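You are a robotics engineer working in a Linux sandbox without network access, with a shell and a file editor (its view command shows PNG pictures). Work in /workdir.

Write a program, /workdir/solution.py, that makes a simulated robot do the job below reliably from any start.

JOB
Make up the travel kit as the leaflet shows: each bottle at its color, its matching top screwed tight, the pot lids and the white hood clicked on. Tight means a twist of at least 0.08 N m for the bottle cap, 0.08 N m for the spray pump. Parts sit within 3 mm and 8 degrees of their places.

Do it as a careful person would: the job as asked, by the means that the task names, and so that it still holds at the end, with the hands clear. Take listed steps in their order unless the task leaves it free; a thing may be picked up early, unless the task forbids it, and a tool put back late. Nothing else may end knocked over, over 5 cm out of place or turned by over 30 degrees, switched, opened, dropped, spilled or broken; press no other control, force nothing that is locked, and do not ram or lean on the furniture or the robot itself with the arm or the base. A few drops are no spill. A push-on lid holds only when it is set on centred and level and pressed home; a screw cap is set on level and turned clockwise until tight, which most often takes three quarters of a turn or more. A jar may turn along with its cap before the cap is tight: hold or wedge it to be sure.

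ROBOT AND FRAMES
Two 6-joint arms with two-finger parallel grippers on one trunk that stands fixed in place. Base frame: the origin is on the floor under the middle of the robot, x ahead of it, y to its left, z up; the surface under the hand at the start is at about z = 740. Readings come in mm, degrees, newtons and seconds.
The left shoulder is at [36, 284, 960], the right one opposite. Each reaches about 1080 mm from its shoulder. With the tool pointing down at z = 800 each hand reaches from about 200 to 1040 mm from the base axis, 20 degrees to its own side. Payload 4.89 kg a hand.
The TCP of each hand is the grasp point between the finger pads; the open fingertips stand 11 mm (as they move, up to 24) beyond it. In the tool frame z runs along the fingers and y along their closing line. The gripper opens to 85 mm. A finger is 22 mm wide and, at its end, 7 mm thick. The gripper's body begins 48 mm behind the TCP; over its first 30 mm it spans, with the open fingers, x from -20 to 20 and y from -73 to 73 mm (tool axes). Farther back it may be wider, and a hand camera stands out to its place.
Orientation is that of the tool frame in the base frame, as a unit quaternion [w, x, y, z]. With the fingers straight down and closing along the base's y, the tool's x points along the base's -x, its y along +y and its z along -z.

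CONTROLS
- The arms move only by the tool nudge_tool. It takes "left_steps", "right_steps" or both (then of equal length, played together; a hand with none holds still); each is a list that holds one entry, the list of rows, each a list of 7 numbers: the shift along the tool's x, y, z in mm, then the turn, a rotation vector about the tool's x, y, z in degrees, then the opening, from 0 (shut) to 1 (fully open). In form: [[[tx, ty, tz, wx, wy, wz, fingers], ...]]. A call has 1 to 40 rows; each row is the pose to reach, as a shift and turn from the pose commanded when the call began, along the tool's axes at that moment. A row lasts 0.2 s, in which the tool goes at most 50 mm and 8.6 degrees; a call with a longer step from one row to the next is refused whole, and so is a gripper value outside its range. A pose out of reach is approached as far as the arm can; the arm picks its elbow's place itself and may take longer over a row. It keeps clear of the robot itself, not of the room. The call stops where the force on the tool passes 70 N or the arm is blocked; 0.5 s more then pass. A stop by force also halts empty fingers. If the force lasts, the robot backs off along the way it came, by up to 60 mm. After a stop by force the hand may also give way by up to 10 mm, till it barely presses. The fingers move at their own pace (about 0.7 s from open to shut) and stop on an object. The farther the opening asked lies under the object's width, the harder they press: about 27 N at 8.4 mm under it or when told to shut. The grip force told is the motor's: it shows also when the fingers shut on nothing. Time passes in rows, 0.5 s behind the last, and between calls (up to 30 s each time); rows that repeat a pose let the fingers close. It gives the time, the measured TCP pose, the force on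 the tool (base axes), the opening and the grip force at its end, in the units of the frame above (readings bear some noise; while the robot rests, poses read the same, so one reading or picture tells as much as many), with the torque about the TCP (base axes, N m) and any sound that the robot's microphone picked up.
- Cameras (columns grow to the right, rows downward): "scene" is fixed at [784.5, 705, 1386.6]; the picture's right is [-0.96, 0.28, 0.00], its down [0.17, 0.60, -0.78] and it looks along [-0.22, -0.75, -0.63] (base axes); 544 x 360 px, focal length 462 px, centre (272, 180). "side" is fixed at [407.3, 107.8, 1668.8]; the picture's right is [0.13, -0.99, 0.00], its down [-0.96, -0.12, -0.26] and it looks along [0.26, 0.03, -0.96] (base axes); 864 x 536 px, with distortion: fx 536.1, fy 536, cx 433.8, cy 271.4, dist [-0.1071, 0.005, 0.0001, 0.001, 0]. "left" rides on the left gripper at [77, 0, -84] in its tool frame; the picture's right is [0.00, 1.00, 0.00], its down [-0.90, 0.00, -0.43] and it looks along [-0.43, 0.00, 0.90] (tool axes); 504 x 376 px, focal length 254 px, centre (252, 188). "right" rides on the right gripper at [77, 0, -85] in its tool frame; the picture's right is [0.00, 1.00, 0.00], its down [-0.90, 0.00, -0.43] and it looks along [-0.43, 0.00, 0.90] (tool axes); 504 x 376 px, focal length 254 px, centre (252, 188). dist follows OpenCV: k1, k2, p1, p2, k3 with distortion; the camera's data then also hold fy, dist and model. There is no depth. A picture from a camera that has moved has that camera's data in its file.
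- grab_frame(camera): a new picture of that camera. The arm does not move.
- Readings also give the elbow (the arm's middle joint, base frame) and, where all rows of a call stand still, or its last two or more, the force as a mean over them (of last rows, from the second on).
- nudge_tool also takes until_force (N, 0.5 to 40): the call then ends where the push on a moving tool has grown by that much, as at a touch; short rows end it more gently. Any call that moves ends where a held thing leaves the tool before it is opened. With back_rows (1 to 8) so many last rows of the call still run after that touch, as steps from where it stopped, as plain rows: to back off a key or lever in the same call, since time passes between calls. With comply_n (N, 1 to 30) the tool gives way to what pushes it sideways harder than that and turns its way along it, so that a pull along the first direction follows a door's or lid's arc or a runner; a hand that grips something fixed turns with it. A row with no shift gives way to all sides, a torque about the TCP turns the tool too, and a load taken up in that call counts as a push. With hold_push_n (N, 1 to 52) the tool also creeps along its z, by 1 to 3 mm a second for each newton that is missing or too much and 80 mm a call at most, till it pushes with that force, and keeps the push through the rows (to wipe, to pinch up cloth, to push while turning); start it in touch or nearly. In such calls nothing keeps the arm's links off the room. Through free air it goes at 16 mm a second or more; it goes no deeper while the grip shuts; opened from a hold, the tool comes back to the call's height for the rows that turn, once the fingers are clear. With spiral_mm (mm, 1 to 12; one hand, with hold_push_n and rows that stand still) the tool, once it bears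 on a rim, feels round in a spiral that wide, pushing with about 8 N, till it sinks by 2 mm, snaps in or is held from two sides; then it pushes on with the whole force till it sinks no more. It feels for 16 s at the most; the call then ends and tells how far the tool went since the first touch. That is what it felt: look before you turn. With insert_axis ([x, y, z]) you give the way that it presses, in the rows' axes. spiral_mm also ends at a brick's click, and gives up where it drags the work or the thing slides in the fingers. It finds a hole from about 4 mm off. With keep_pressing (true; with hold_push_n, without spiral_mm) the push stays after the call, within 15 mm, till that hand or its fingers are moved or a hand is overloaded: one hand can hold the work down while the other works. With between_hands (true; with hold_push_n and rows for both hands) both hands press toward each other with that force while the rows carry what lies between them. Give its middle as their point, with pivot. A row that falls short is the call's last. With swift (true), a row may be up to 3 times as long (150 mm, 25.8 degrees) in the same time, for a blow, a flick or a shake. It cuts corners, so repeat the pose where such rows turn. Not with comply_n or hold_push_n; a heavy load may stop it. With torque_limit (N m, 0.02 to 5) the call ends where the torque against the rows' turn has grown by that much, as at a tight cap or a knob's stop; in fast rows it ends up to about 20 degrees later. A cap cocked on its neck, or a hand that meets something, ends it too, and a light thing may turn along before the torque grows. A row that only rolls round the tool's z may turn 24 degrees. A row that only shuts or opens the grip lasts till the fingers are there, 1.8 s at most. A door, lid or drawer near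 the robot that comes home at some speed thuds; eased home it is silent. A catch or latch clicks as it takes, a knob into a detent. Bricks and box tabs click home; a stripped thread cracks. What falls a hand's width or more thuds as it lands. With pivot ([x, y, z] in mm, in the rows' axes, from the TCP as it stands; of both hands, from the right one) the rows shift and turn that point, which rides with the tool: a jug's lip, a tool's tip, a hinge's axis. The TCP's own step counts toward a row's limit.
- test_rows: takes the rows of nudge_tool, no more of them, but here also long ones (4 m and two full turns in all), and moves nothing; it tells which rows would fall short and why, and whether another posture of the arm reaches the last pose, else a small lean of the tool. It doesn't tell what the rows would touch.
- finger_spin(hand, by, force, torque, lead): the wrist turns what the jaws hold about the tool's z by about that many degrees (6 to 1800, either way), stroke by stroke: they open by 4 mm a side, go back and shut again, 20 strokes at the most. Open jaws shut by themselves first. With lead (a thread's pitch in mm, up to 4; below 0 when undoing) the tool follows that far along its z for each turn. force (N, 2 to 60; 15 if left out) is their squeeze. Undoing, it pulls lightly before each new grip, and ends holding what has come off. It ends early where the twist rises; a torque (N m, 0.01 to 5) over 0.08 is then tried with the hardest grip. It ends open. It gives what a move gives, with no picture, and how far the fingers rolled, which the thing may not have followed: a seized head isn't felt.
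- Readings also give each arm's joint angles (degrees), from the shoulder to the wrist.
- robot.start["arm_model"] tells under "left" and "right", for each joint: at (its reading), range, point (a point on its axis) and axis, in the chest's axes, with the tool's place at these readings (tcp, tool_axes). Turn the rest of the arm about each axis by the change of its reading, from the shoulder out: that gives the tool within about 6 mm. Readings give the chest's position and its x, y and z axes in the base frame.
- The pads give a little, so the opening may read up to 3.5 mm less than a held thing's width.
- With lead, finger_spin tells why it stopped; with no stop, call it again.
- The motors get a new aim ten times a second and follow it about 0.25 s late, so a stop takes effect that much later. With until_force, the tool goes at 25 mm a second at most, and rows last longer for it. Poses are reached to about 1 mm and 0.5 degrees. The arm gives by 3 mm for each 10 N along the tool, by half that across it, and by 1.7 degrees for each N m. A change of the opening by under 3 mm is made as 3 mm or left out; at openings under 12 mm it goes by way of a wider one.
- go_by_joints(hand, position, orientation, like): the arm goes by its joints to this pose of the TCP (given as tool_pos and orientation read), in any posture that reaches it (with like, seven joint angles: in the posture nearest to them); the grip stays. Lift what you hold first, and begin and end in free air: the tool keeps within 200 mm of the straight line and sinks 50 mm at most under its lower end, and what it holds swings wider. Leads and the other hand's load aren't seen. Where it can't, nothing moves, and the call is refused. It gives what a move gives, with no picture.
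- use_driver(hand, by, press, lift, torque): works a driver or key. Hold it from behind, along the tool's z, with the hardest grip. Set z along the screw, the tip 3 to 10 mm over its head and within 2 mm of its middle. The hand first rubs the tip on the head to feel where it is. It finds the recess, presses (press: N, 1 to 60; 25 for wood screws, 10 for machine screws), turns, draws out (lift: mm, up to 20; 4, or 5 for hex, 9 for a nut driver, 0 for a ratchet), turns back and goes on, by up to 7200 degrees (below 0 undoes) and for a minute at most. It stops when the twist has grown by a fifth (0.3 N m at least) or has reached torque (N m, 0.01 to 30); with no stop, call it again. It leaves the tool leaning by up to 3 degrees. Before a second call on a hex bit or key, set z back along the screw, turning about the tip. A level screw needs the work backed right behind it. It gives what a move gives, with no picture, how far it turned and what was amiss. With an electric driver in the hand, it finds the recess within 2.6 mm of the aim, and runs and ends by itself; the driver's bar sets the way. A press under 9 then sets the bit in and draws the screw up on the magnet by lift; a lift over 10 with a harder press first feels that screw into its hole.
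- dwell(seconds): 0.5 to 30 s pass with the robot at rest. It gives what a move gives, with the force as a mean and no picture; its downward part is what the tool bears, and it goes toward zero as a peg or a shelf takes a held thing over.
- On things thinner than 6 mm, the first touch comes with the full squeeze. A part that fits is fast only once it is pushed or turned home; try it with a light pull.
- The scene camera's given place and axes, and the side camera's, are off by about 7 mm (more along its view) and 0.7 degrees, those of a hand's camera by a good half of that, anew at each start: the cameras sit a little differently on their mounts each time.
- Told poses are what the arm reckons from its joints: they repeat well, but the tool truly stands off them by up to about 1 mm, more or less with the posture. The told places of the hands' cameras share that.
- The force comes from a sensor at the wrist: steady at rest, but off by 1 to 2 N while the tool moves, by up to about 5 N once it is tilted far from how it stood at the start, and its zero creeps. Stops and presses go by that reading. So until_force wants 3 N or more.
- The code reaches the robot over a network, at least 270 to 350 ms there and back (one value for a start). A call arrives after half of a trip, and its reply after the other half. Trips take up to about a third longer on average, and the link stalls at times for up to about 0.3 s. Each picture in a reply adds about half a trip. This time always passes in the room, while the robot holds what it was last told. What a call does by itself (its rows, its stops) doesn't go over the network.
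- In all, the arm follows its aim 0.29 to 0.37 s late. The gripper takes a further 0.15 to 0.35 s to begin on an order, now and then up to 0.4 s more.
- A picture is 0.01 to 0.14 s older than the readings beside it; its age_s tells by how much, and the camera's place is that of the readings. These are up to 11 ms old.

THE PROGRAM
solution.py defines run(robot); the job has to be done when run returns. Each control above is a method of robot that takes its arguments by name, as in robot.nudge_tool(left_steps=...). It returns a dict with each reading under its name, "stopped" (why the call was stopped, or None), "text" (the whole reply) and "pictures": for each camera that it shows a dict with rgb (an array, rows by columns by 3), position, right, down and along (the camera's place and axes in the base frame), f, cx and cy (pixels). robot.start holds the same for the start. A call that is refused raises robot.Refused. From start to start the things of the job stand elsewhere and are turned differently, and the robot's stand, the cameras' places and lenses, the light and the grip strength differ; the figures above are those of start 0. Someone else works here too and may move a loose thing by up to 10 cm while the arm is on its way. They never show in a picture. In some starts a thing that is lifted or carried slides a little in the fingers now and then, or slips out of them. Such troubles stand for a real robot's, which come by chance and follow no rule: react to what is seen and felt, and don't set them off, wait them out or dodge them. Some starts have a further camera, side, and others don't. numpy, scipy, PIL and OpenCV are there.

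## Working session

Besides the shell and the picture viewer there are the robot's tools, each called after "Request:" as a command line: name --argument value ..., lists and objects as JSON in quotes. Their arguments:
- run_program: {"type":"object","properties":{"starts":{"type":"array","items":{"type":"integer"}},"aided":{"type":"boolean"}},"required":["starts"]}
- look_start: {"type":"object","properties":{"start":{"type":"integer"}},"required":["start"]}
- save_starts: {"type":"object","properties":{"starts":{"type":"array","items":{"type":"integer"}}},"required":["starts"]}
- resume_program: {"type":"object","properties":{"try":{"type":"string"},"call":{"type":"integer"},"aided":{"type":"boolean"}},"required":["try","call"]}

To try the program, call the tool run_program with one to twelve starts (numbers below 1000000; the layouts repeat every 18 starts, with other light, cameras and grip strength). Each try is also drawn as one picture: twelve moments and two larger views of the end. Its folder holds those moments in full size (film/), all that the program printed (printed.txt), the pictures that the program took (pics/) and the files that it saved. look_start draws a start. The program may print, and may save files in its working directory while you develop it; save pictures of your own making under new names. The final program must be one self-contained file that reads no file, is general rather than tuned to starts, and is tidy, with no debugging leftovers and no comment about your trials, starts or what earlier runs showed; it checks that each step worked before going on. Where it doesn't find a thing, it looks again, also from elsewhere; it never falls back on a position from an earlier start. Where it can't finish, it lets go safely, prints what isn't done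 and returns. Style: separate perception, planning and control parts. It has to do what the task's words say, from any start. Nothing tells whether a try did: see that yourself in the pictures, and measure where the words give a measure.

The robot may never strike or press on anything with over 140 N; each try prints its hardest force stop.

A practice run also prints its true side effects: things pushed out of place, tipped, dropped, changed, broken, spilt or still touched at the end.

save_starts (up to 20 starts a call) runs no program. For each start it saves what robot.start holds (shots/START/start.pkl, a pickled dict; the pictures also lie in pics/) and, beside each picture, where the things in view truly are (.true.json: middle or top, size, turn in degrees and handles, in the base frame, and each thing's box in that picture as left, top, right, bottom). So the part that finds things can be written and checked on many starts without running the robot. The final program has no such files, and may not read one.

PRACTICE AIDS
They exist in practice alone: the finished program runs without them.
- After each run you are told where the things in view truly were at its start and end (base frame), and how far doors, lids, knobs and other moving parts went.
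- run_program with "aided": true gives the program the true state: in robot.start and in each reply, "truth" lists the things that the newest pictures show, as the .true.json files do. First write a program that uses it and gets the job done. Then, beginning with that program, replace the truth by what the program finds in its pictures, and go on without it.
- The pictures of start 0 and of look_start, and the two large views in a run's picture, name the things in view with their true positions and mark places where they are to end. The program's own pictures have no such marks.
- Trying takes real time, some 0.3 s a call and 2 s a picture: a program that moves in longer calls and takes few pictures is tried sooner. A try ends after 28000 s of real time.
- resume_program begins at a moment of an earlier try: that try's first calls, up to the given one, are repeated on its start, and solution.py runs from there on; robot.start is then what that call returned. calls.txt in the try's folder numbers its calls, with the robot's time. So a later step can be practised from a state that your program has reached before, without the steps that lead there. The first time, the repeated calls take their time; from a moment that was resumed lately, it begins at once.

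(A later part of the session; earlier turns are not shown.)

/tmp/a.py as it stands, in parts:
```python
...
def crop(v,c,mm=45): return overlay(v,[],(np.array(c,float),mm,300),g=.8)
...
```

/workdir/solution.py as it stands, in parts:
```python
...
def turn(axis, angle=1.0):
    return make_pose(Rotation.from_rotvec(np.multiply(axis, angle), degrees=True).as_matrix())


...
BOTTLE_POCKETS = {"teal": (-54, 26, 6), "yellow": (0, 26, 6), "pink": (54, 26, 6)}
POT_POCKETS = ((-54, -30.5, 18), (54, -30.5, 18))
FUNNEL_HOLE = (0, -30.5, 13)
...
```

```bash
cd /workdir; grep -v -E 'track|inhand|carried|caddy e' runs/040_start173/log.txt | cut -c1-260 | head -60
```

```text
[7 306] SEEDED ['teal bottle', 'yellow bottle', 'pink bottle']
[19 327] survey 5s 6 3 spray pump [198.  51.  48.] t0 0.75; funnel [-268. -115.   22.] t0 0.72; pot lid [ 182. -131.    6.] t0 0.85; pot lid [  56. -167.    6.] t0 0.82; teal cap [-235.   88.   13.] t90 0.76; yellow cap [159. -57.   8.] t0 0.86; pot [-161. -16
[19 327] TRUTH (bottle cap t90 ok)
[19 327] inspect teal bottle [-0.6 -0.7  0.9] 0.58 s2.6; yellow bottle [ 0.5 -0.4  1.3] 0.68 s2.9; pink bottle [ 0.4 -0.1  1. ] 0.65 s3.0
[19 327] PLAN ROLL STAGE teal cap
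[24 352]   feel 3 True above goal [0.2 0.1 4.3] F [-0.4  1.2  2. ]
[38 379] survey 0s 6 3 spray pump [198.  51.  48.] t0 0.73; funnel [-268. -115.   22.] t0 0.72; pot lid [ 182. -130.    6.] t0 0.84; pot lid [  56. -167.    6.] t0 0.82; teal cap [-233.   83.   13.] t90 0.75; yellow cap [159. -57.   8.] t0 0.87; pot [-161. -16
[38 379] TRUTH bottle cap true [-235.   88.   15.] t90; got (([-5.,  2., -2.]), 90) | (bottle cap t90 ok)
[38 379] inspect teal bottle [-0.3 -0.8  1.3] 0.60 s2.6; yellow bottle [ 0.6 -0.4  1.4] 0.66 s2.9; pink bottle [ 0.4 -0.   1.1] 0.64 s3.0
[38 379] PLAN ROLL STAGE teal cap
[43 393]   feel 3 True above goal [-0.   0.2  3.8] F [-0.4  0.2  1.6]
[57 420] survey 2s 6 3 spray pump [198.  51.  48.] t0 0.72; funnel [-268. -115.   22.] t0 0.69; pot lid [ 182. -131.    6.] t0 0.84; pot lid [  56. -167.    6.] t0 0.79; yellow cap [159. -57.   8.] t0 0.87; pot [-161. -166.   13.] t0 0.68; pot [ -79. -122.   1
[57 420] TRUTH (bottle cap t90 ok)
[57 420] inspect teal bottle [-0.6 -0.6  0.7] 0.60 s2.6; yellow bottle [ 0.5 -0.4  1.1] 0.67 s2.9; pink bottle [ 0.4 -0.   1. ] 0.66 s3.0
[57 420] PLAN teal cap 0.2s STAGE 90 cost 5.5 arm 1 w 27 open 35 lean/yaw [(15, -113), (0, 120)] tip [4.  0.  4.5]
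[61 436]   feel 5 False above goal [-0.1 -0.4 -0.5] F [0.2 0.7 0.4]
[63 438]   grip True 26.9 30.9
[69 451]   feel 3.5 True above goal [ 0.2 -0.2  5.8] F [ 1.1 -0.2  1. ]
[72 455] PLAN teal cap 0.1s STAGE 0 cost 6.6 arm 1 w 27 open 42 lean/yaw [(45, -59), (45, 120)] tip [-2.   0.  10.5]
[77 469]   feel 5 False above goal [-0.2  0.2  0. ] F [0.  0.5 2.1]
[79 471]   grip True 25.9 31.0
[85 485]   feel 3.5 True above goal [ 0.1 -0.2  7.5] F [-0.7  0.3  2.8]
[88 489] PLAN teal cap 0.1s direct cost 2.8 arm 1 w 27 open 42 lean/yaw [(0, 53), (0, 131)] tip [0.  0.  6.5]
[92 499]   feel 5 False above goal [ 0.1  0.2 -0.2] F [1.  0.  0.6]
[94 501]   grip True 26.2 30.4
[100 512]   feel 4 True above goal [ 0.2 -0.4 15.2] F [ 0.8 -0.1  0.2]
[106 525]   feel 5 False above goal [-0.1 -0.1  0.7] F [ 0.6 -0.1  0.7]
[108 527]   grip True 26.2 30.6
[109 528]   feel 4 True above goal [-0.1  0.   3.2] F [ 0.3 -0.1  1.1]
[110 589]     finger_spin ['fingers rolled: 718.0', 'strokes: 7', 'stopped: the twist at the wrist rose to the torque asked for']
[113 592] PLAN yellow cap 0.1s direct cost 2.9 arm 1 w 27 open 42 lean/yaw [(0, 140), (0, 132)] tip [0.  0.  2.5]
[117 602]   feel 5 False above goal [-0.2 -0.2 -0.1] F [ 1.  -0.2  0.6]
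[119 605]   grip True 26.9 31.3
[125 616]   feel 4 True above goal [ 0.2  0.4 11.8] F [ 1.2 -0.3  1.5]
[131 629]   feel 5 False above goal [-0.2 -0.  -0.6] F [0.8 0.  0.7]
[133 631]   grip True 26.2 30.6
[134 633]   feel 4 True above goal [-0.1 -0.   1.9] F [ 0.9 -0.1  1.3]
[135 695]     finger_spin ['fingers rolled: 707.0', 'strokes: 7', 'stopped: the twist at the wrist rose to the torque asked for']
[138 698] PLAN spray pump 0.2s direct cost 3.3 arm 1 w 27 open 42 lean/yaw [(0, -114), (0, 141)] tip [ 0.   0.  58.5]
[142 708]   feel 5 False above goal [-0.5  0.1  0.4] F [1.1 0.5 0.4]
[144 712]   grip True 26.2 30.8
[150 728]   feel 4 True above goal [ 0.3 -0.3 14.4] F [ 0.3 -0.3  0.7]
[156 740]   feel 5 False above goal [-0.2 -0.2  0.2] F [0.3 0.1 0.7]
[158 742]   grip True 26.9 30.4
[159 744]   feel 4 True above goal [-0.1 -0.1  2.8] F [0.2 0.2 1.4]
[160 806]     finger_spin ['fingers rolled: 739.0', 'strokes: 7', 'stopped: the twist at the wrist rose to the torque asked for']
[163 809] PLAN hood 0.1s direct cost 3.1 arm 1 w 24 open 39 lean/yaw [(0, 174), (0, 139)] tip [0.  0.  8.5]
[167 818]   feel 5 False above goal [0.7 0.3 0.2] F [0.8 0.  0.6]
[169 821]   grip True 23.7 31.0
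[175 832]   feel 4 True above goal [0.1 0.4 6.5] F [ 0.2 -0.2  1.4]
[182 849]     nudge_tool ['heard: snap']
[182 849]   feel 27.0 True above goal [ 1.1  0.1 18.9] F [ 0.2 -0.4  3.7]
[185 852] PLAN pot 0.2s direct cost 3.1 arm 1 w 37 open 52 lean/yaw [(0, -76), (0, 133)] tip [ 0.   0.  12.5]
[190 865]   feel 5 False above goal [-0.2  0.4 -0.6] F [ 0.8 -0.5  0.7]
[192 868]   grip True 37.8 30.1
[199 882]   feel 4 True above goal [ 0.1 -0.1  6.5] F [0.3 0.  1.3]
[202 886] PLAN pot 0.1s direct cost 3.1 arm 1 w 37 open 52 lean/yaw [(0, -58), (0, 136)] tip [ 0.   0.  12.5]
[207 899]   feel 5 False above goal [0.4 0.1 0.2] F [ 0.5 -0.5  1. ]
[209 902]   grip True 37.8 30.7
[216 917]   feel 4 True above goal [ 0.2 -0.1  5.6] F [1.2 0.  1.1]
```

View /workdir/runs/040_start173/film.png

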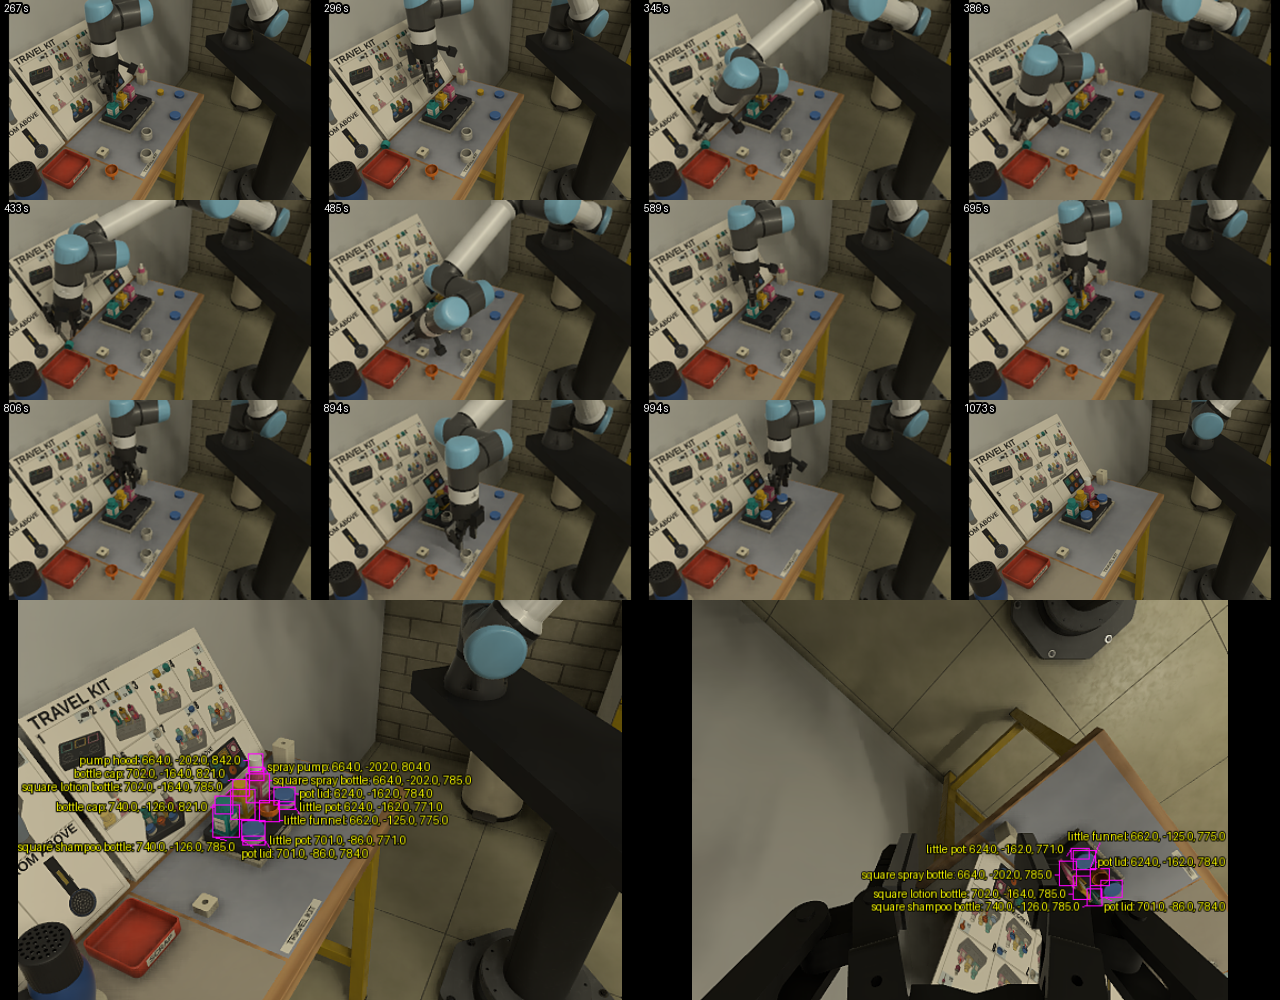

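```bash
cd /workdir; rm -rf /tmp/src_v7; cp -r src /tmp/src_v7; python3 dev/build.py; cp solution.py /tmp/solution_v7.py; wc -l solution.py; awk 'length>100' solution.py | wc -l; python3 -m pyflakes solution.py 2>&1 | head; grep -n -E 'open\(|pickle|truth|print\(' solution.py; python3 - <<'E'
import ast,re,collections
s=open('solution.py').read(); t=ast.parse(s)
names=collections.Counter(re.findall(r'[A-Za-z_]\w*',s))
for n in ast.walk(t):
    if isinstance(n,(ast.FunctionDef,ast.ClassDef)) and names[n.name]<2 and not n.name.startswith('__'): print('unused',n.name)
    if isinstance(n,ast.Name) and isinstance(n.ctx,ast.Store) and names[n.id]<2 and n.id!='_': print('unused var',n.id,n.lineno)
E
cat src/a_geometry.py | head -40; grep -n '#' solution.py | grep -v '=====' | cut -c1-160
```

```text
2143 solution.py
0
python3.13: No module named pyflakes
1865:                print(f"Setting up: {setback}")
2129:                print(f"{step.kind.name}: {setback}")
2143:    print(f"Not done: {', '.join(undone)}" if undone else "The travel kit is made up.")
"""Make up the travel kit as its leaflet shows.

The program finds the caddy, calibrates both hand cameras on it and finds the loose parts by
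fitting their shapes to its pictures. It then takes the leaflet's steps in order. Every attempt
begins with a look, so a part that was moved or has slipped is found again and taken as it lies.

Sections: geometry, models, perception, planning, control, the job.
Lengths are in mm, angles in degrees; a pose is a 4 x 4 matrix in the base frame.
"""
import contextlib
import itertools
from dataclasses import dataclass, field, replace
from functools import cached_property, lru_cache

import cv2
import numpy as np
from scipy.spatial.transform import Rotation

# ======================================================================================
# Geometry
# ======================================================================================

X, Y, Z = np.eye(3)


def make_pose(rotation=np.eye(3), position=(0, 0, 0)):
    pose = np.eye(4)
    pose[:3, :3] = rotation
    pose[:3, 3] = position
    return pose


def shift(offset):
    return make_pose(position=offset)


def turn(axis, angle=1.0):
    return make_pose(Rotation.from_rotvec(np.multiply(axis, angle), degrees=True).as_matrix())


20:# Geometry
113:# Models: the kit
264:# The caddy's frame lies on the table under its middle; y points to the leaflet behind it.
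368:# Models: the robot
431:    # From the arm's base, with y toward the other arm: where the hand is parked, and the shoulder.
482:# Perception: pictures, and fitting shapes to their edges
502:    # Hue, its tolerance, and the saturations at which a pixel begins to count and counts fully.
759:# Perception: finding things
766:# How far a fit may shift a body along x, y and z, and turn it about them.
776:# How a camera of unknown brightness and colour cast may show the caddy's grey.
989:# Planning
1380:# Control
1538:# The job
1750:    # Where to look from: the spot in the caddy's frame, the distance, the tool's yaw and pitch.
1769:    # ---- Sharing the table between the arms
1789:    # ---- Looking
1900:    # ---- Moving a part
1985:                # A bottle would tip along with a top that slides on its rim, so the top hops.
2045:    # ---- Fastening and checking
2087:    # ---- The order of things
```

Request:
run_program --starts '[192,193,194,195,196,197,198,199,200,201,202,203]'

```text
start 192: the program ran to its end; ended at 872 s after 311 calls; force stops 0; side effects: none; picture: runs/041_start192/film.png
truly, at the start (base frame, mm): square shampoo bottle middle [829.0, -19.0, 779.0], turned -35.0 degrees; square lotion bottle middle [723.0, -8.0, 779.0], turned 123.0 degrees; square spray bottle middle [784.0, -63.0, 779.0], turned -38.0 degrees; little pot middle [736.0, 95.0, 753.0], turned -156.0 degrees; little pot middle [632.0, -55.0, 753.0], turned -38.0 degrees; little funnel middle [799.0, 45.0, 762.0], turned 47.0 degrees; bottle cap middle [546.0, -230.0, 748.0], turned -61.0 degrees; bottle cap middle [666.0, 37.0, 748.0], turned -153.0 degrees; spray pump middle [618.0, -242.0, 753.0], turned -119.0 degrees; pump hood middle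 [648.0, -275.0, 752.0], turned -147.0 degrees; pot lid middle [495.0, -107.0, 746.0], turned -153.0 degrees; pot lid middle [447.0, -174.0, 746.0], turned -159.0 degrees; travel kit leaflet middle [821.0, -296.0, 873.0], turned -136.0 degrees; kit caddy middle [684.0, -148.0, 754.0], turned -135.0 degrees
truly, at the end (base frame, mm): square shampoo bottle middle [741.0, -127.0, 785.0], turned -135.0 degrees; square lotion bottle middle [702.0, -165.0, 785.0], turned -135.0 degrees; square spray bottle middle [665.0, -204.0, 785.0], turned 135.0 degrees; little pot middle [625.0, -164.0, 771.0], turned -168.0 degrees; little pot middle [702.0, -88.0, 771.0], turned 161.0 degrees; little funnel middle [663.0, -127.0, 775.0], turned 5.0 degrees; bottle cap middle [741.0, -127.0, 821.0], turned 88.0 degrees; bottle cap middle [702.0, -165.0, 821.0], turned 63.0 degrees; spray pump middle [665.0, -204.0, 804.0], turned 83.0 degrees; pump hood middle [665.0, -204.0, 842.0], turned -94.0 degrees; pot lid middle [702.0, -88.0, 784.0], turned 83.0 degrees; pot lid middle [625.0, -164.0, 784.0], turned -6.0 degrees
The travel kit is made up.

start 193: the program ran to its end; ended at 890 s after 335 calls; force stops 0; side effects: none; picture: runs/041_start193/film.png
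truly, at the start (base frame, mm): square shampoo bottle middle [721.0, 108.0, 779.0], turned -133.0 degrees; square lotion bottle middle [616.0, 96.0, 779.0], turned -149.0 degrees; square spray bottle middle [667.0, 48.0, 779.0], turned -127.0 degrees; little pot middle [546.0, 151.0, 753.0], turned -127.0 degrees; little pot middle [465.0, 109.0, 753.0], turned -124.0 degrees; little funnel middle [605.0, 270.0, 762.0], turned -172.0 degrees; bottle cap middle [454.0, -93.0, 748.0], turned 0.0 degrees; bottle cap middle [394.0, -32.0, 748.0], turned 27.0 degrees; spray pump middle [346.0, -110.0, 753.0], turned 169.0 degrees; pump hood middle [482.0, -144.0, 752.0], turned -134.0 degrees; pot lid middle [418.0, 40.0, 746.0], turned 163.0 degrees; pot lid middle [343.0, 15.0, 746.0], turned 68.0 degrees; filter cap middle [842.0, 307.0, 884.0], turned -70.0 degrees; blow-dryer body middle [889.0, 324.0, 813.0], turned -70.0 degrees; travel kit leaflet middle [681.0, -145.0, 873.0], turned -135.0 degrees; scrap tray middle [771.0, 194.0, 753.0], turned -135.0 degrees
truly, at the end (base frame, mm): square shampoo bottle middle [598.0, 15.0, 785.0], turned -45.0 degrees; square lotion bottle middle [560.0, -23.0, 785.0], turned 134.0 degrees; square spray bottle middle [523.0, -61.0, 785.0], turned -135.0 degrees; little pot middle [559.0, 54.0, 771.0], turned 89.0 degrees; little pot middle [483.0, -21.0, 771.0], turned 88.0 degrees; little funnel middle [520.0, 17.0, 775.0], turned 164.0 degrees; bottle cap middle [598.0, 15.0, 821.0], turned -15.0 degrees; bottle cap middle [560.0, -23.0, 821.0], turned 154.0 degrees; spray pump middle [523.0, -61.0, 804.0], turned 89.0 degrees; pump hood middle [523.0, -61.0, 842.0], turned 128.0 degrees; pot lid middle [559.0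, 54.0, 785.0], turned 23.0 degrees; pot lid middle [483.0, -21.0, 784.0], turned -42.0 degrees
teal cap: the teal cap is not where it was
The travel kit is made up.

start 194: the program ran to its end; ended at 850 s after 324 calls; force stops 0; side effects: none; picture: runs/041_start194/film.png
truly, at the start (base frame, mm): square shampoo bottle middle [745.0, 96.0, 779.0], turned -133.0 degrees; square lotion bottle middle [647.0, 78.0, 779.0], turned -147.0 degrees; square spray bottle middle [718.0, 21.0, 779.0], turned -151.0 degrees; little pot middle [622.0, 169.0, 753.0], turned -96.0 degrees; little pot middle [583.0, 105.0, 753.0], turned -98.0 degrees; little funnel middle [698.0, 128.0, 762.0], turned -135.0 degrees; bottle cap middle [386.0, -25.0, 748.0], turned -32.0 degrees; bottle cap middle [372.0, -76.0, 748.0], turned -138.0 degrees; spray pump middle [510.0, 145.0, 753.0], turned 146.0 degrees; pump hood middle [464.0, -152.0, 752.0], turned -111.0 degrees; pot lid middle [456.0, 37.0, 746.0], turned 56.0 degrees; pot lid middle [405.0, -129.0, 746.0], turned -19.0 degrees; travel kit leaflet middle [717.0, -181.0, 873.0], turned -135.0 degrees; kit caddy middle [578.0, -42.0, 754.0], turned -135.0 degrees; filter cap middle [877.0, 272.0, 884.0], turned -70.0 degrees; scrap tray middle [806.0, 158.0, 753.0], turned -135.0 degrees
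truly, at the end (base frame, mm): square shampoo bottle middle [634.0, -20.0, 785.0], turned -135.0 degrees; square lotion bottle middle [596.0, -59.0, 785.0], turned -135.0 degrees; square spray bottle middle [558.0, -97.0, 785.0], turned 45.0 degrees; little pot middle [518.0, -57.0, 771.0], turned 93.0 degrees; little pot middle [594.0, 20.0, 771.0], turned 113.0 degrees; little funnel middle [556.0, -18.0, 775.0], turned 62.0 degrees; bottle cap middle [634.0, -20.0, 821.0], turned 178.0 degrees; bottle cap middle [596.0, -59.0, 821.0], turned 91.0 degrees; spray pump middle [558.0, -97.0, 804.0], turned -26.0 degrees; pump hood middle [558.0, -97.0, 842.0], turned -98.0 degrees; pot lid middle [594.0, 20.0, 784.0], turned 29.0 degrees; pot lid middle [518.0, -57.0, 784.0], turned -165.0 degrees
spray pump: the spray pump is not where it was
The travel kit is made up.

start 195: the program ran to its end; ended at 826 s after 305 calls; force stops 0; side effects: none; picture: runs/041_start195/film.png
truly, at the start (base frame, mm): square shampoo bottle middle [811.0, 12.0, 779.0], turned -117.0 degrees; square lotion bottle middle [722.0, 61.0, 779.0], turned -39.0 degrees; square spray bottle middle [746.0, -19.0, 779.0], turned 168.0 degrees; little pot middle [643.0, 40.0, 753.0], turned -55.0 degrees; little pot middle [545.0, 31.0, 753.0], turned -159.0 degrees; little funnel middle [743.0, 138.0, 762.0], turned -160.0 degrees; bottle cap middle [422.0, -176.0, 748.0], turned 5.0 degrees; bottle cap middle [530.0, -203.0, 748.0], turned -161.0 degrees; spray pump middle [604.0, -31.0, 753.0], turned -70.0 degrees; pump hood middle [491.0, -159.0, 752.0], turned 116.0 degrees; pot lid middle [511.0, -99.0, 746.0], turned -123.0 degrees; pot lid middle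 [435.0, -84.0, 746.0], turned -44.0 degrees; travel kit leaflet middle [788.0, -252.0, 873.0], turned -135.0 degrees; filter cap middle [948.0, 201.0, 884.0], turned -70.0 degrees; lint basket middle [948.0, 201.0, 883.0], turned -135.0 degrees; kit caddy middle [648.0, -112.0, 754.0], turned -135.0 degrees
truly, at the end (base frame, mm): square shampoo bottle middle [704.0, -92.0, 785.0], turned -45.0 degrees; square lotion bottle middle [666.0, -131.0, 785.0], turned 134.0 degrees; square spray bottle middle [628.0, -169.0, 785.0], turned -45.0 degrees; little pot middle [664.0, -54.0, 771.0], turned 20.0 degrees; little pot middle [588.0, -129.0, 771.0], turned 74.0 degrees; little funnel middle [626.0, -92.0, 775.0], turned 79.0 degrees; bottle cap middle [704.0, -92.0, 821.0], turned 157.0 degrees; bottle cap middle [666.0, -131.0, 821.0], turned -175.0 degrees; spray pump middle [628.0, -169.0, 804.0], turned 121.0 degrees; pump hood middle [628.0, -169.0, 842.0], turned -144.0 degrees; pot lid middle [664.0, -54.0, 784.0], turned -105.0 degrees; pot lid middle [588.0, -129.0, 784.0], turned -110.0 degrees
The travel kit is made up.

start 196: the program ran to its end; ended at 965 s after 391 calls; force stops 0; side effects: none; picture: runs/041_start196/film.png
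truly, at the start (base frame, mm): square shampoo bottle middle [775.0, 66.0, 779.0], turned -137.0 degrees; square lotion bottle middle [622.0, 96.0, 779.0], turned 26.0 degrees; square spray bottle middle [694.0, 14.0, 779.0], turned -127.0 degrees; little pot middle [686.0, 217.0, 753.0], turned 77.0 degrees; little pot middle [580.0, 144.0, 753.0], turned 12.0 degrees; little funnel middle [534.0, 47.0, 762.0], turned 165.0 degrees; bottle cap middle [394.0, -117.0, 748.0], turned -39.0 degrees; bottle cap middle [496.0, 107.0, 748.0], turned 74.0 degrees; spray pump middle [460.0, -159.0, 753.0], turned -68.0 degrees; pump hood middle [525.0, -183.0, 752.0], turned 106.0 degrees; pot lid middle [370.0, 15.0, 746.0], turned 52.0 degrees; pot lid middle [409.0, -39.0, 746.0], turned 93.0 degrees; travel kit leaflet middle [717.0, -181.0, 873.0], turned -135.0 degrees; filter cap middle [877.0, 272.0, 884.0], turned -70.0 degrees; blow-dryer body middle [925.0, 289.0, 813.0], turned -70.0 degrees; scrap tray middle [806.0, 158.0, 753.0], turned -135.0 degrees
truly, at the end (base frame, mm): square shampoo bottle middle [635.0, -21.0, 785.0], turned -135.0 degrees; square lotion bottle middle [597.0, -59.0, 785.0], turned 45.0 degrees; square spray bottle middle [559.0, -98.0, 785.0], turned -136.0 degrees; little pot middle [519.0, -58.0, 771.0], turned 47.0 degrees; little pot middle [596.0, 18.0, 771.0], turned -148.0 degrees; little funnel middle [557.0, -20.0, 775.0], turned 121.0 degrees; bottle cap middle [635.0, -21.0, 821.0], turned -178.0 degrees; bottle cap middle [597.0, -59.0, 821.0], turned -52.0 degrees; spray pump middle [559.0, -98.0, 804.0], turned -2.0 degrees; pump hood middle [559.0, -98.0, 842.0], turned 62.0 degrees; pot lid middle [519.0,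 -58.0, 784.0], turned 4.0 degrees; pot lid middle [596.0, 18.0, 784.0], turned 33.0 degrees
pot: the pot is not where it was
pot: stopped in row 10 (left hand): the held thing left the tool
pot lid: stopped in row 10 (left hand): the held thing left the tool
The travel kit is made up.

start 197: the program ran to its end; ended at 809 s after 303 calls; force stops 0; side effects: none; picture: runs/041_start197/film.png
truly, at the start (base frame, mm): square shampoo bottle middle [802.0, 38.0, 779.0], turned -119.0 degrees; square lotion bottle middle [680.0, 83.0, 779.0], turned 54.0 degrees; square spray bottle middle [737.0, 23.0, 779.0], turned -145.0 degrees; little pot middle [654.0, 150.0, 753.0], turned 144.0 degrees; little pot middle [544.0, 110.0, 753.0], turned -138.0 degrees; little funnel middle [568.0, 34.0, 762.0], turned 144.0 degrees; bottle cap middle [452.0, -220.0, 748.0], turned 50.0 degrees; bottle cap middle [520.0, -152.0, 748.0], turned 112.0 degrees; spray pump middle [411.0, -100.0, 753.0], turned -52.0 degrees; pump hood middle [546.0, -191.0, 752.0], turned -130.0 degrees; pot lid middle [463.0, -20.0, 746.0], turned 2.0 degrees; pot lid middle [364.0, -36.0, 746.0], turned -5.0 degrees; travel kit leaflet middle [752.0, -216.0, 873.0], turned -135.0 degrees; kit caddy middle [613.0, -77.0, 754.0], turned -135.0 degrees; filter cap middle [912.0, 236.0, 884.0], turned -70.0 degrees; lint basket middle [912.0, 236.0, 883.0], turned -135.0 degrees
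truly, at the end (base frame, mm): square shampoo bottle middle [669.0, -58.0, 785.0], turned -45.0 degrees; square lotion bottle middle [631.0, -95.0, 785.0], turned -45.0 degrees; square spray bottle middle [593.0, -133.0, 785.0], turned -137.0 degrees; little pot middle [553.0, -94.0, 771.0], turned 6.0 degrees; little pot middle [630.0, -18.0, 771.0], turned 71.0 degrees; little funnel middle [592.0, -56.0, 775.0], turned 109.0 degrees; bottle cap middle [669.0, -58.0, 821.0], turned -159.0 degrees; bottle cap middle [631.0, -95.0, 821.0], turned 73.0 degrees; spray pump middle [593.0, -133.0, 804.0], turned 156.0 degrees; pump hood middle [593.0, -133.0, 842.0], turned 140.0 degrees; pot lid middle [630.0, -18.0, 785.0], turned 128.0 degrees; pot lid middle [553.0, -94.0, 784.0], turned -43.0 degrees
The travel kit is made up.

start 198: the program ran to its end; ended at 858 s after 335 calls; force stops 0; side effects: none; picture: runs/041_start198/film.png
truly, at the start (base frame, mm): square shampoo bottle middle [862.0, 121.0, 779.0], turned 35.0 degrees; square lotion bottle middle [717.0, 163.0, 779.0], turned -59.0 degrees; square spray bottle middle [789.0, 64.0, 779.0], turned -79.0 degrees; little pot middle [773.0, 253.0, 753.0], turned -65.0 degrees; little pot middle [567.0, 43.0, 753.0], turned -25.0 degrees; little funnel middle [544.0, 120.0, 762.0], turned -131.0 degrees; bottle cap middle [622.0, -139.0, 748.0], turned -104.0 degrees; bottle cap middle [575.0, -83.0, 748.0], turned -58.0 degrees; spray pump middle [619.0, 137.0, 753.0], turned -151.0 degrees; pump hood middle [508.0, -16.0, 752.0], turned -100.0 degrees; pot lid middle [499.0, 70.0, 746.0], turned 73.0 degrees; pot lid middle [425.0, -3.0, 746.0], turned 73.0 degrees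; travel kit leaflet middle [823.0, -145.0, 873.0], turned -135.0 degrees; kit caddy middle [684.0, -6.0, 754.0], turned -135.0 degrees
truly, at the end (base frame, mm): square shampoo bottle middle [740.0, 15.0, 785.0], turned 44.0 degrees; square lotion bottle middle [701.0, -23.0, 785.0], turned -46.0 degrees; square spray bottle middle [663.0, -62.0, 785.0], turned 134.0 degrees; little pot middle [623.0, -22.0, 771.0], turned 145.0 degrees; little pot middle [701.0, 55.0, 771.0], turned 90.0 degrees; little funnel middle [661.0, 17.0, 775.0], turned 151.0 degrees; bottle cap middle [740.0, 15.0, 821.0], turned 141.0 degrees; bottle cap middle [701.0, -23.0, 821.0], turned 36.0 degrees; spray pump middle [663.0, -62.0, 804.0], turned 127.0 degrees; pump hood middle [663.0, -62.0, 842.0], turned 95.0 degrees; pot lid middle [701.0, 55.0, 784.0], turned 7.0 degrees; pot lid middle [623.0, -21.0, 785.0], turned 0.0 degrees
teal cap: the teal cap is not where it was
The travel kit is made up.

start 199: the program ran to its end; ended at 835 s after 319 calls; force stops 0; side effects: none; picture: runs/041_start199/film.png
truly, at the start (base frame, mm): square shampoo bottle middle [918.0, 63.0, 779.0], turned -129.0 degrees; square lotion bottle middle [757.0, 114.0, 779.0], turned 53.0 degrees; square spray bottle middle [819.0, 42.0, 779.0], turned 82.0 degrees; little pot middle [709.0, 213.0, 753.0], turned -104.0 degrees; little pot middle [647.0, 133.0, 753.0], turned -57.0 degrees; little funnel middle [793.0, 168.0, 762.0], turned 160.0 degrees; bottle cap middle [534.0, -126.0, 748.0], turned -167.0 degrees; bottle cap middle [698.0, 86.0, 748.0], turned 137.0 degrees; spray pump middle [512.0, -67.0, 753.0], turned -40.0 degrees; pump hood middle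 [582.0, -82.0, 752.0], turned 148.0 degrees; pot lid middle [602.0, 25.0, 746.0], turned -146.0 degrees; pot lid middle [508.0, 17.0, 746.0], turned 84.0 degrees; travel kit leaflet middle [858.0, -181.0, 873.0], turned -135.0 degrees; kit caddy middle [719.0, -42.0, 754.0], turned -135.0 degrees
truly, at the end (base frame, mm): square shampoo bottle middle [776.0, -22.0, 785.0], turned -135.0 degrees; square lotion bottle middle [737.0, -60.0, 785.0], turned -135.0 degrees; square spray bottle middle [699.0, -98.0, 785.0], turned -136.0 degrees; little pot middle [659.0, -59.0, 771.0], turned -140.0 degrees; little pot middle [736.0, 18.0, 771.0], turned 35.0 degrees; little funnel middle [697.0, -20.0, 775.0], turned 16.0 degrees; bottle cap middle [776.0, -22.0, 821.0], turned -176.0 degrees; bottle cap middle [737.0, -60.0, 821.0], turned -32.0 degrees; spray pump middle [699.0, -98.0, 804.0], turned 161.0 degrees; pump hood middle [699.0, -98.0, 842.0], turned 86.0 degrees; pot lid middle [736.0, 18.0, 784.0], turned 131.0 degrees; pot lid middle [659.0, -59.0, 784.0], turned 95.0 degrees
pot: the pot is not where it was
The travel kit is made up.

start 200: the program ran to its end; ended at 891 s after 341 calls; force stops 0; side effects: none; picture: runs/041_start200/film.png
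truly, at the start (base frame, mm): square shampoo bottle middle [744.0, 256.0, 779.0], turned -21.0 degrees; square lotion bottle middle [830.0, 202.0, 779.0], turned 17.0 degrees; square spray bottle middle [778.0, 142.0, 779.0], turned -154.0 degrees; little pot middle [664.0, 285.0, 753.0], turned 44.0 degrees; little pot middle [647.0, 208.0, 753.0], turned -155.0 degrees; little funnel middle [775.0, 315.0, 762.0], turned 123.0 degrees; bottle cap middle [620.0, 140.0, 748.0], turned 116.0 degrees; bottle cap middle [462.0, 78.0, 748.0], turned 150.0 degrees; spray pump middle [554.0, 206.0, 753.0], turned 141.0 degrees; pump hood middle [623.0, -62.0, 752.0], turned 165.0 degrees; pot lid middle [549.0, 119.0, 746.0], turned 122.0 degrees; pot lid middle [529.0, 32.0, 746.0], turned -110.0 degrees; kit caddy middle [684.0, 64.0, 754.0], turned -135.0 degrees; travel kit leaflet middle [823.0, -75.0, 873.0], turned -135.0 degrees; filter cap middle [983.0, 378.0, 884.0], turned -70.0 degrees; lint basket middle [983.0, 378.0, 883.0], turned -135.0 degrees
truly, at the end (base frame, mm): square shampoo bottle middle [739.0, 85.0, 785.0], turned 135.0 degrees; square lotion bottle middle [701.0, 47.0, 785.0], turned 134.0 degrees; square spray bottle middle [663.0, 8.0, 785.0], turned 44.0 degrees; little pot middle [623.0, 49.0, 771.0], turned 156.0 degrees; little pot middle [699.0, 125.0, 771.0], turned 49.0 degrees; little funnel middle [661.0, 86.0, 775.0], turned -49.0 degrees; bottle cap middle [739.0, 85.0, 821.0], turned 140.0 degrees; bottle cap middle [701.0, 47.0, 821.0], turned 64.0 degrees; spray pump middle [663.0, 8.0, 804.0], turned 129.0 degrees; pump hood middle [663.0, 8.0, 842.0], turned -83.0 degrees; pot lid middle [699.0, 125.0, 784.0],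 turned 41.0 degrees; pot lid middle [623.0, 49.0, 784.0], turned 156.0 degrees
pot: stopped in row 14 (left hand): the held thing left the tool
The travel kit is made up.

start 201: the program ran to its end; ended at 862 s after 324 calls; force stops 0; side effects: none; picture: runs/041_start201/film.png
truly, at the start (base frame, mm): square shampoo bottle middle [831.0, 3.0, 779.0], turned -140.0 degrees; square lotion bottle middle [670.0, 67.0, 779.0], turned -152.0 degrees; square spray bottle middle [751.0, -31.0, 779.0], turned -143.0 degrees; little pot middle [598.0, 2.0, 753.0], turned -132.0 degrees; little pot middle [565.0, 59.0, 753.0], turned 168.0 degrees; little funnel middle [786.0, 162.0, 762.0], turned 66.0 degrees; bottle cap middle [506.0, -5.0, 748.0], turned 90.0 degrees; bottle cap middle [590.0, -228.0, 748.0], turned -33.0 degrees; spray pump middle [544.0, -288.0, 788.0], turned -135.0 degrees; pump hood middle [526.0, -216.0, 752.0], turned -142.0 degrees; pot lid middle [532.0, -61.0, 746.0], turned 45.0 degrees; pot lid middle [474.0, -145.0, 746.0], turned 111.0 degrees; travel kit leaflet middle [788.0, -252.0, 873.0], turned -135.0 degrees; kit caddy middle [648.0, -112.0, 754.0], turned -135.0 degrees
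truly, at the end (base frame, mm): square shampoo bottle middle [705.0, -92.0, 785.0], turned -46.0 degrees; square lotion bottle middle [666.0, -131.0, 785.0], turned -135.0 degrees; square spray bottle middle [628.0, -169.0, 785.0], turned -135.0 degrees; little pot middle [666.0, -53.0, 771.0], turned 64.0 degrees; little pot middle [589.0, -129.0, 771.0], turned -46.0 degrees; little funnel middle [627.0, -90.0, 775.0], turned -8.0 degrees; bottle cap middle [705.0, -92.0, 821.0], turned -58.0 degrees; bottle cap middle [666.0, -131.0, 821.0], turned 56.0 degrees; spray pump middle [628.0, -169.0, 804.0], turned 116.0 degrees; pump hood middle [628.0, -169.0, 842.0], turned 73.0 degrees; pot lid middle [666.0, -53.0, 784.0], turned -92.0 degrees; pot lid middle [589.0, -129.0, 784.0], turned 52.0 degrees
pot: the pot is not where it was
The travel kit is made up.

start 202: the program ran to its end; ended at 864 s after 324 calls; force stops 0; side effects: none; picture: runs/041_start202/film.png
truly, at the start (base frame, mm): square shampoo bottle middle [745.0, 85.0, 779.0], turned -107.0 degrees; square lotion bottle middle [627.0, 91.0, 779.0], turned -110.0 degrees; square spray bottle middle [697.0, 13.0, 779.0], turned 63.0 degrees; little pot middle [628.0, 179.0, 753.0], turned -46.0 degrees; little pot middle [547.0, 138.0, 753.0], turned 178.0 degrees; little funnel middle [688.0, 243.0, 762.0], turned -145.0 degrees; bottle cap middle [426.0, -15.0, 748.0], turned -42.0 degrees; bottle cap middle [499.0, 41.0, 748.0], turned 65.0 degrees; spray pump middle [506.0, -185.0, 753.0], turned -164.0 degrees; pump hood middle [445.0, -160.0, 752.0], turned -2.0 degrees; pot lid middle [355.0, -48.0, 746.0], turned 146.0 degrees; pot lid middle [444.0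, -85.0, 746.0], turned -47.0 degrees; travel kit leaflet middle [717.0, -181.0, 873.0], turned -135.0 degrees; kit caddy middle [578.0, -42.0, 754.0], turned -135.0 degrees; filter cap middle [877.0, 272.0, 884.0], turned -70.0 degrees; scrap tray middle [806.0, 158.0, 753.0], turned -135.0 degrees
truly, at the end (base frame, mm): square shampoo bottle middle [634.0, -22.0, 785.0], turned 46.0 degrees; square lotion bottle middle [596.0, -59.0, 785.0], turned -135.0 degrees; square spray bottle middle [558.0, -98.0, 785.0], turned -135.0 degrees; little pot middle [518.0, -57.0, 771.0], turned 25.0 degrees; little pot middle [595.0, 19.0, 771.0], turned 10.0 degrees; little funnel middle [556.0, -19.0, 775.0], turned -125.0 degrees; bottle cap middle [634.0, -22.0, 821.0], turned 116.0 degrees; bottle cap middle [596.0, -59.0, 821.0], turned 64.0 degrees; spray pump middle [558.0, -98.0, 804.0], turned 110.0 degrees; pump hood middle [558.0, -98.0, 842.0], turned -150.0 degrees; pot lid middle [518.0, -57.0, 784.0], turned 83.0 degrees; pot lid middle [595.0, 19.0, 784.0], turned 45.0 degrees
The travel kit is made up.

start 203: the program ran to its end; ended at 839 s after 325 calls; force stops 0; side effects: none; picture: runs/041_start203/film.png
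truly, at the start (base frame, mm): square shampoo bottle middle [776.0, 138.0, 779.0], turned -131.0 degrees; square lotion bottle middle [641.0, 148.0, 779.0], turned 178.0 degrees; square spray bottle middle [689.0, 86.0, 779.0], turned -140.0 degrees; little pot middle [578.0, 292.0, 753.0], turned 126.0 degrees; little pot middle [587.0, 190.0, 753.0], turned 75.0 degrees; little funnel middle [715.0, 173.0, 762.0], turned -25.0 degrees; bottle cap middle [346.0, -2.0, 748.0], turned -14.0 degrees; bottle cap middle [486.0, 119.0, 748.0], turned -60.0 degrees; spray pump middle [473.0, -146.0, 788.0], turned -135.0 degrees; pump hood middle [538.0, -109.0, 752.0], turned -129.0 degrees; pot lid middle [408.0, 52.0, 746.0], turned -159.0 degrees; pot lid middle [454.0, -46.0, 746.0], turned -139.0 degrees; travel kit leaflet middle [717.0, -110.0, 873.0], turned -135.0 degrees; filter cap middle [877.0, 342.0, 884.0], turned -70.0 degrees; kit caddy middle [578.0, 29.0, 754.0], turned -135.0 degrees; scrap tray middle [806.0, 229.0, 753.0], turned -135.0 degrees
truly, at the end (base frame, mm): square shampoo bottle middle [633.0, 50.0, 785.0], turned 136.0 degrees; square lotion bottle middle [595.0, 11.0, 785.0], turned -136.0 degrees; square spray bottle middle [558.0, -28.0, 785.0], turned -136.0 degrees; little pot middle [518.0, 11.0, 771.0], turned 7.0 degrees; little pot middle [593.0, 88.0, 771.0], turned -52.0 degrees; little funnel middle [556.0, 51.0, 775.0], turned 9.0 degrees; bottle cap middle [633.0, 50.0, 821.0], turned -161.0 degrees; bottle cap middle [595.0, 11.0, 821.0], turned -68.0 degrees; spray pump middle [558.0, -28.0, 804.0], turned -56.0 degrees; pump hood middle [558.0, -28.0, 842.0], turned -88.0 degrees; pot lid middle [593.0, 88.0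, 784.0], turned 54.0 degrees; pot lid middle [518.0, 11.0, 784.0], turned -63.0 degrees
yellow bottle: stopped in row 5 (left hand): the held thing left the tool
The travel kit is made up.
```

```bash
cd /workdir; ls runs/041_start196/film; cmp solution.py runs/041_start196/solution.py && echo same; python3 - <<'E'
import numpy as np
# caddy centre (start), then end xy of teal, yellow, pink, pots, funnel
D={192:((684,-148),[(741,-127),(702,-165),(665,-204),(702,-88),(625,-164),(663,-127)]),
193:((542,-6),[(598,15),(560,-23),(523,-61),(559,54),(483,-21),(520,17)]),
194:((578,-42),[(634,-20),(596,-59),(558,-97),(594,20),(518,-57),(556,-18)]),
195:((648,-112),[(704,-92),(666,-131),(628,-169),(664,-54),(588,-129),(626,-92)]),
196:((578,-42),[(635,-21),(597,-59),(559,-98),(596,18),(519,-58),(557,-20)]),
197:((613,-77),[(669,-58),(631,-95),(593,-133),(630,-18),(553,-94),(592,-56)]),
198:((684,-6),[(740,15),(701,-23),(663,-62),(701,55),(623,-22),(661,17)]),
199:((719,-42),[(776,-22),(737,-60),(699,-98),(736,18),(659,-59),(697,-20)]),
200:((684,64),[(739,85),(701,47),(663,8),(699,125),(623,49),(661,86)]),
201:((648,-112),[(705,-92),(666,-131),(628,-169),(666,-53),(589,-129),(627,-90)]),
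202:((578,-42),[(634,-22),(596,-59),(558,-98),(595,19),(518,-57),(556,-19)]),
203:((578,29),[(633,50),(595,11),(558,-28),(593,88),(518,11),(556,51)])}
exec(open('solution.py').read())
P=np.array([*[BOTTLE_POCKETS[c] for c in('teal','yellow','pink')],*sorted(POT_POCKETS),FUNNEL_HOLE])[:,:2]
R=turn(Z,-135)[:2,:2]
for k,(c,e) in D.items():
    d=np.array(e)-c-P@R.T
    print(k,'worst miss %.1f mm'%np.hypot(*d.T).max(),' after common shift %.1f'%np.hypot(*(d-d.mean(0)).T).max())
E
python3 - <<'E'
from PIL import Image
import glob
ims=[]
for s in range(192,204):
    f=sorted(glob.glob(f'/workdir/runs/041_start{s}/film/*'))
    ims.append(Image.open(f'/workdir/runs/041_start{s}/film.png').crop((0,600,640,1000)).resize((480,300)))
M=Image.new('RGB',(480*3,300*4))
for i,m in enumerate(ims): M.paste(m,(480*(i%3),300*(i//3)))
M.save('/workdir/tmp/ends_labelled.png')
E
```

```text
00_0s.png
01_19s.png
02_55s.png
03_82s.png
04_109s.png
05_157s.png
06_210s.png
07_269s.png
08_444s.png
09_600s.png
10_786s.png
11_965s.png
same
192 worst miss 1.4 mm  after common shift 1.3
193 worst miss 1.8 mm  after common shift 1.0
194 worst miss 2.5 mm  after common shift 0.5
195 worst miss 1.9 mm  after common shift 1.0
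196 worst miss 1.5 mm  after common shift 0.8
197 worst miss 1.0 mm  after common shift 0.8
198 worst miss 2.0 mm  after common shift 1.3
199 worst miss 0.6 mm  after common shift 0.6
200 worst miss 2.0 mm  after common shift 0.6
201 worst miss 1.6 mm  after common shift 1.1
202 worst miss 1.6 mm  after common shift 0.9
203 worst miss 2.0 mm  after common shift 1.5
```

```bash
cd /workdir; python3 - <<'E'
from PIL import Image, ImageDraw
import glob, json, numpy as np
C={192:(684,-148),193:(542,-6),194:(578,-42),195:(648,-112),196:(578,-42),197:(613,-77),198:(684,-6),199:(719,-42),200:(684,64),201:(648,-112),202:(578,-42),203:(578,29)}
M=Image.new('RGB',(4*380,3*290))
for i,s in enumerate(C):
    fs=sorted(glob.glob(f'runs/041_start{s}/pics/*.png'),key=lambda f:int(f.split('/')[-1].split('_')[0]))
    im=Image.open(fs[-2]).convert('RGB').crop((150,70,360,230)).resize((380,290),Image.LANCZOS)
    ImageDraw.Draw(im).text((4,4),str(s),fill=(255,255,0)); M.paste(im,(380*(i%4),290*(i//4)))
M.save('tmp/ends.png')
E
```

```text
(no output)
```

View /workdir/tmp/ends.png

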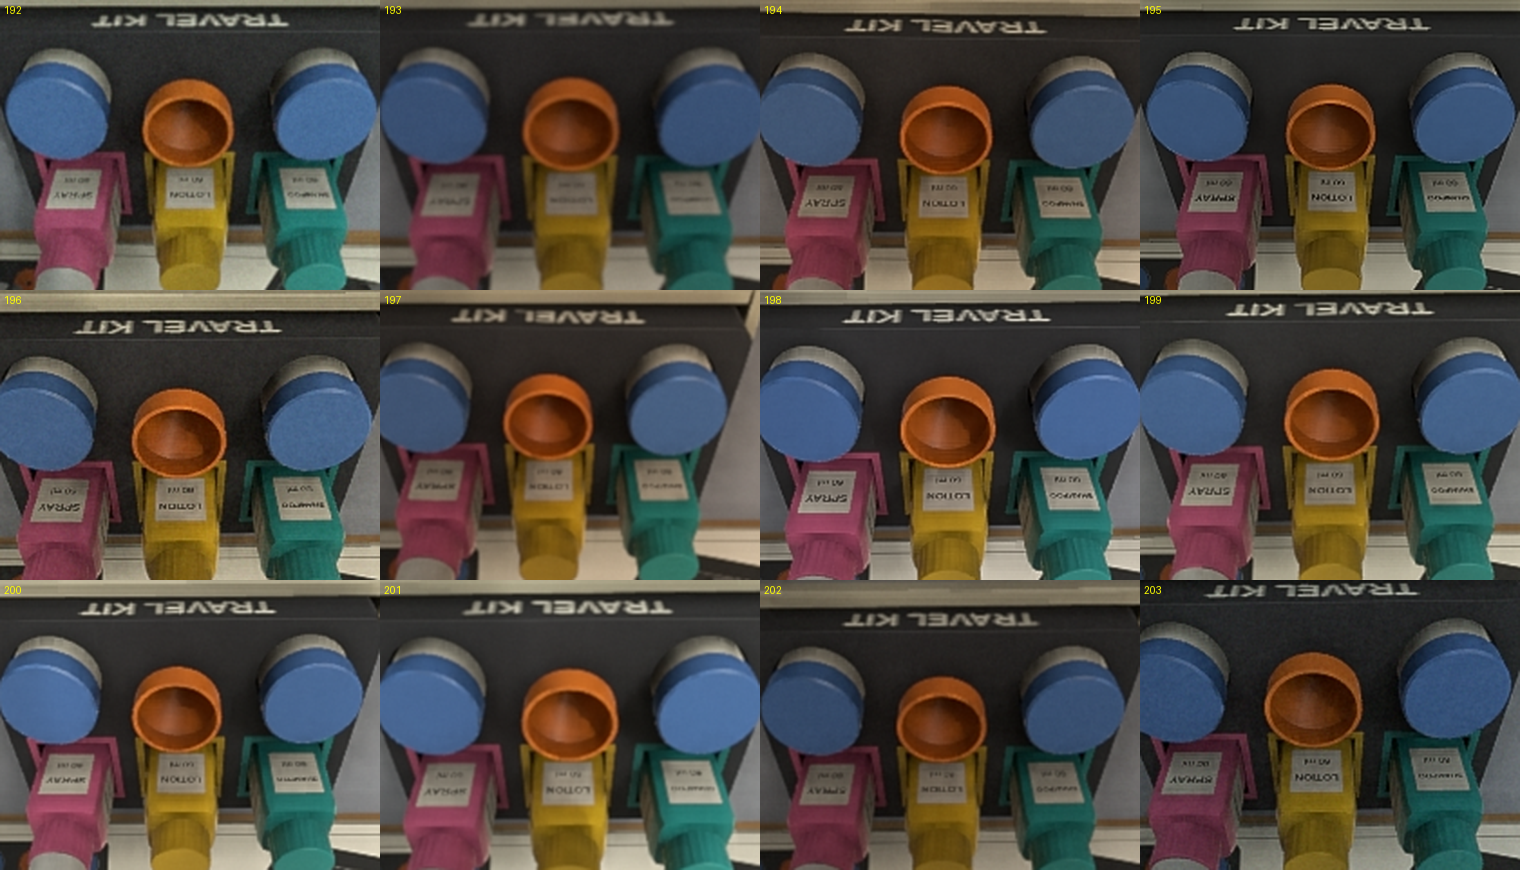

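```bash
cd /workdir; ls runs/041_start193/pics | head -5; python3 - <<'E'
from PIL import Image, ImageDraw
import glob, re
rows=[]
for s in (193,194,196,198,199,201):
    L=[l.split() for l in open(f'runs/041_start{s}/calls.txt') if l[0].isdigit()]
    seq=''.join({'grab_frame':'g','nudge_tool':'n','finger_spin':'S'}.get(l[-1],'?') for l in L)
    print(s,seq)
E
```

```text
000_left.json
000_left.png
000_right.json
000_right.png
000_scene.json
193 gggnngngngngngngnngnngnnnngngngngngngnngnngngngngngngngngnngnngngnnnnngngnngngngnnnnnngngnngngngnnnnnngngnngnngngngngngngngnngngngnnnnnngnngnnSnngngnngngngnnnnnngnngnnSnngngnngngnngnnnnnnnnnnnnnnnnnngnngnnSnngngnngngngnnnnnngnnnnngnngnngngnngnnnnnngnngnngngnngnnnnnngngnngngnngnnnnnngnnnnngngnngngngnnnnnngnnnnngngnngngngnnnnngngngngnn
194 gggnngngngngngngnngnngnnnngngngngngngnngnngngngngngngngngnngngngnnnnngngnngngngnnnnnngngnngngnngnnnnngngnngngnngnnnnnngnngnnnSnngnngnngngnngnnnnnngnngnnSnngngnngngngngngngngnngngnngnnnnnngnngnnSnngngnngngngnnnnnngnnnnngnngnngngnngnnnnngnngnngngnngnnnnnngngnngngngnnnnnngnnnnngnngnngngnngnnnnnngnnnnngngnngngnngnnnnngngngngnn
196 gggnngngngngngngnngnngnnnngngngngngngnngnngngngngngngngngnngngngnnnnnngngnngngngnnnnnngngnngngngnnnnnngnngnngngnngnnnnnngnngnnSnngngnngngngnnnnnngnngnnSnngngnngngngnnnnnnnnnnnnnnnnnnnnnnnnnnnnnnnngnngnnSnngngnngngngnnnnnngnnnnngnngnngngnngnnnnngnngnnngngngngngngnngnngngnnnnngngngngngngngnngngngnnnnngngnngngnnnnngngngngngngngnngngngnnnnnngnnnnngngnngngngnnnnnngnnnnngngnngngngnnnnngngngngnn
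198 gggnngngngngngngnngnngnnnngngngngngngnngnngngngngngngngngnngngngnnnnnngngnngngngnnnnnngnngnngngnngnnnnngnngnngnngngngngngngngnngngngnnnnnngnngnnSnngnngnngngngnnnnnngnngnnSnngngnngngngnnnnnnnnnnnnnnnnnngnngnnnSnngnngnngngnngnnnnnngnnnnngngnngngngnnnnngnngnngngnngnnnnngngnngngngnnnnnngnnnnngngnngngngnnnnnngnnnnngngnngngngnnnnngngngngnn
199 gggnngngngngngngnngnngnnnngngngngngngnngnngngngngngngngngnngngngnnnnngngnngngnngnnnnngnngnngngnngnnnnngngnngngngnnnnnngnngnnnSnngngnngngnngnnnnnngnngnnSnngngnngngnngnnnnnngnngnnSnngngnngngngnnnnnngnnnnngnngnnngngngngngngngnngngngnnnnngngnngngngnnnnngngnngngngnnnnnngnnnnngngnngngngnnnnnnngnnnnngngnngngnngnnnnngngngngnn
201 gggnngngngngngngnngnngnnnngngngngngngnngnngngngngngngngngnngngngnnnnnngngnngngngnnnnnngngnngngngnnnnnngnngnngngnngnnnnnngnngnnSnngnngnngngngnnnnnngnngnnSnngngnngngngnnnnnngnngnnSnngnngnngngnngnnnnnngnnnnngnngnngngnngnnnnngnngnnngngngngngngngnngngnngnnnnngnngnngngnngnnnnnngnnnnngngnngngngnnnnnngnnnnngngnngngngnnnnngngngngnn
```

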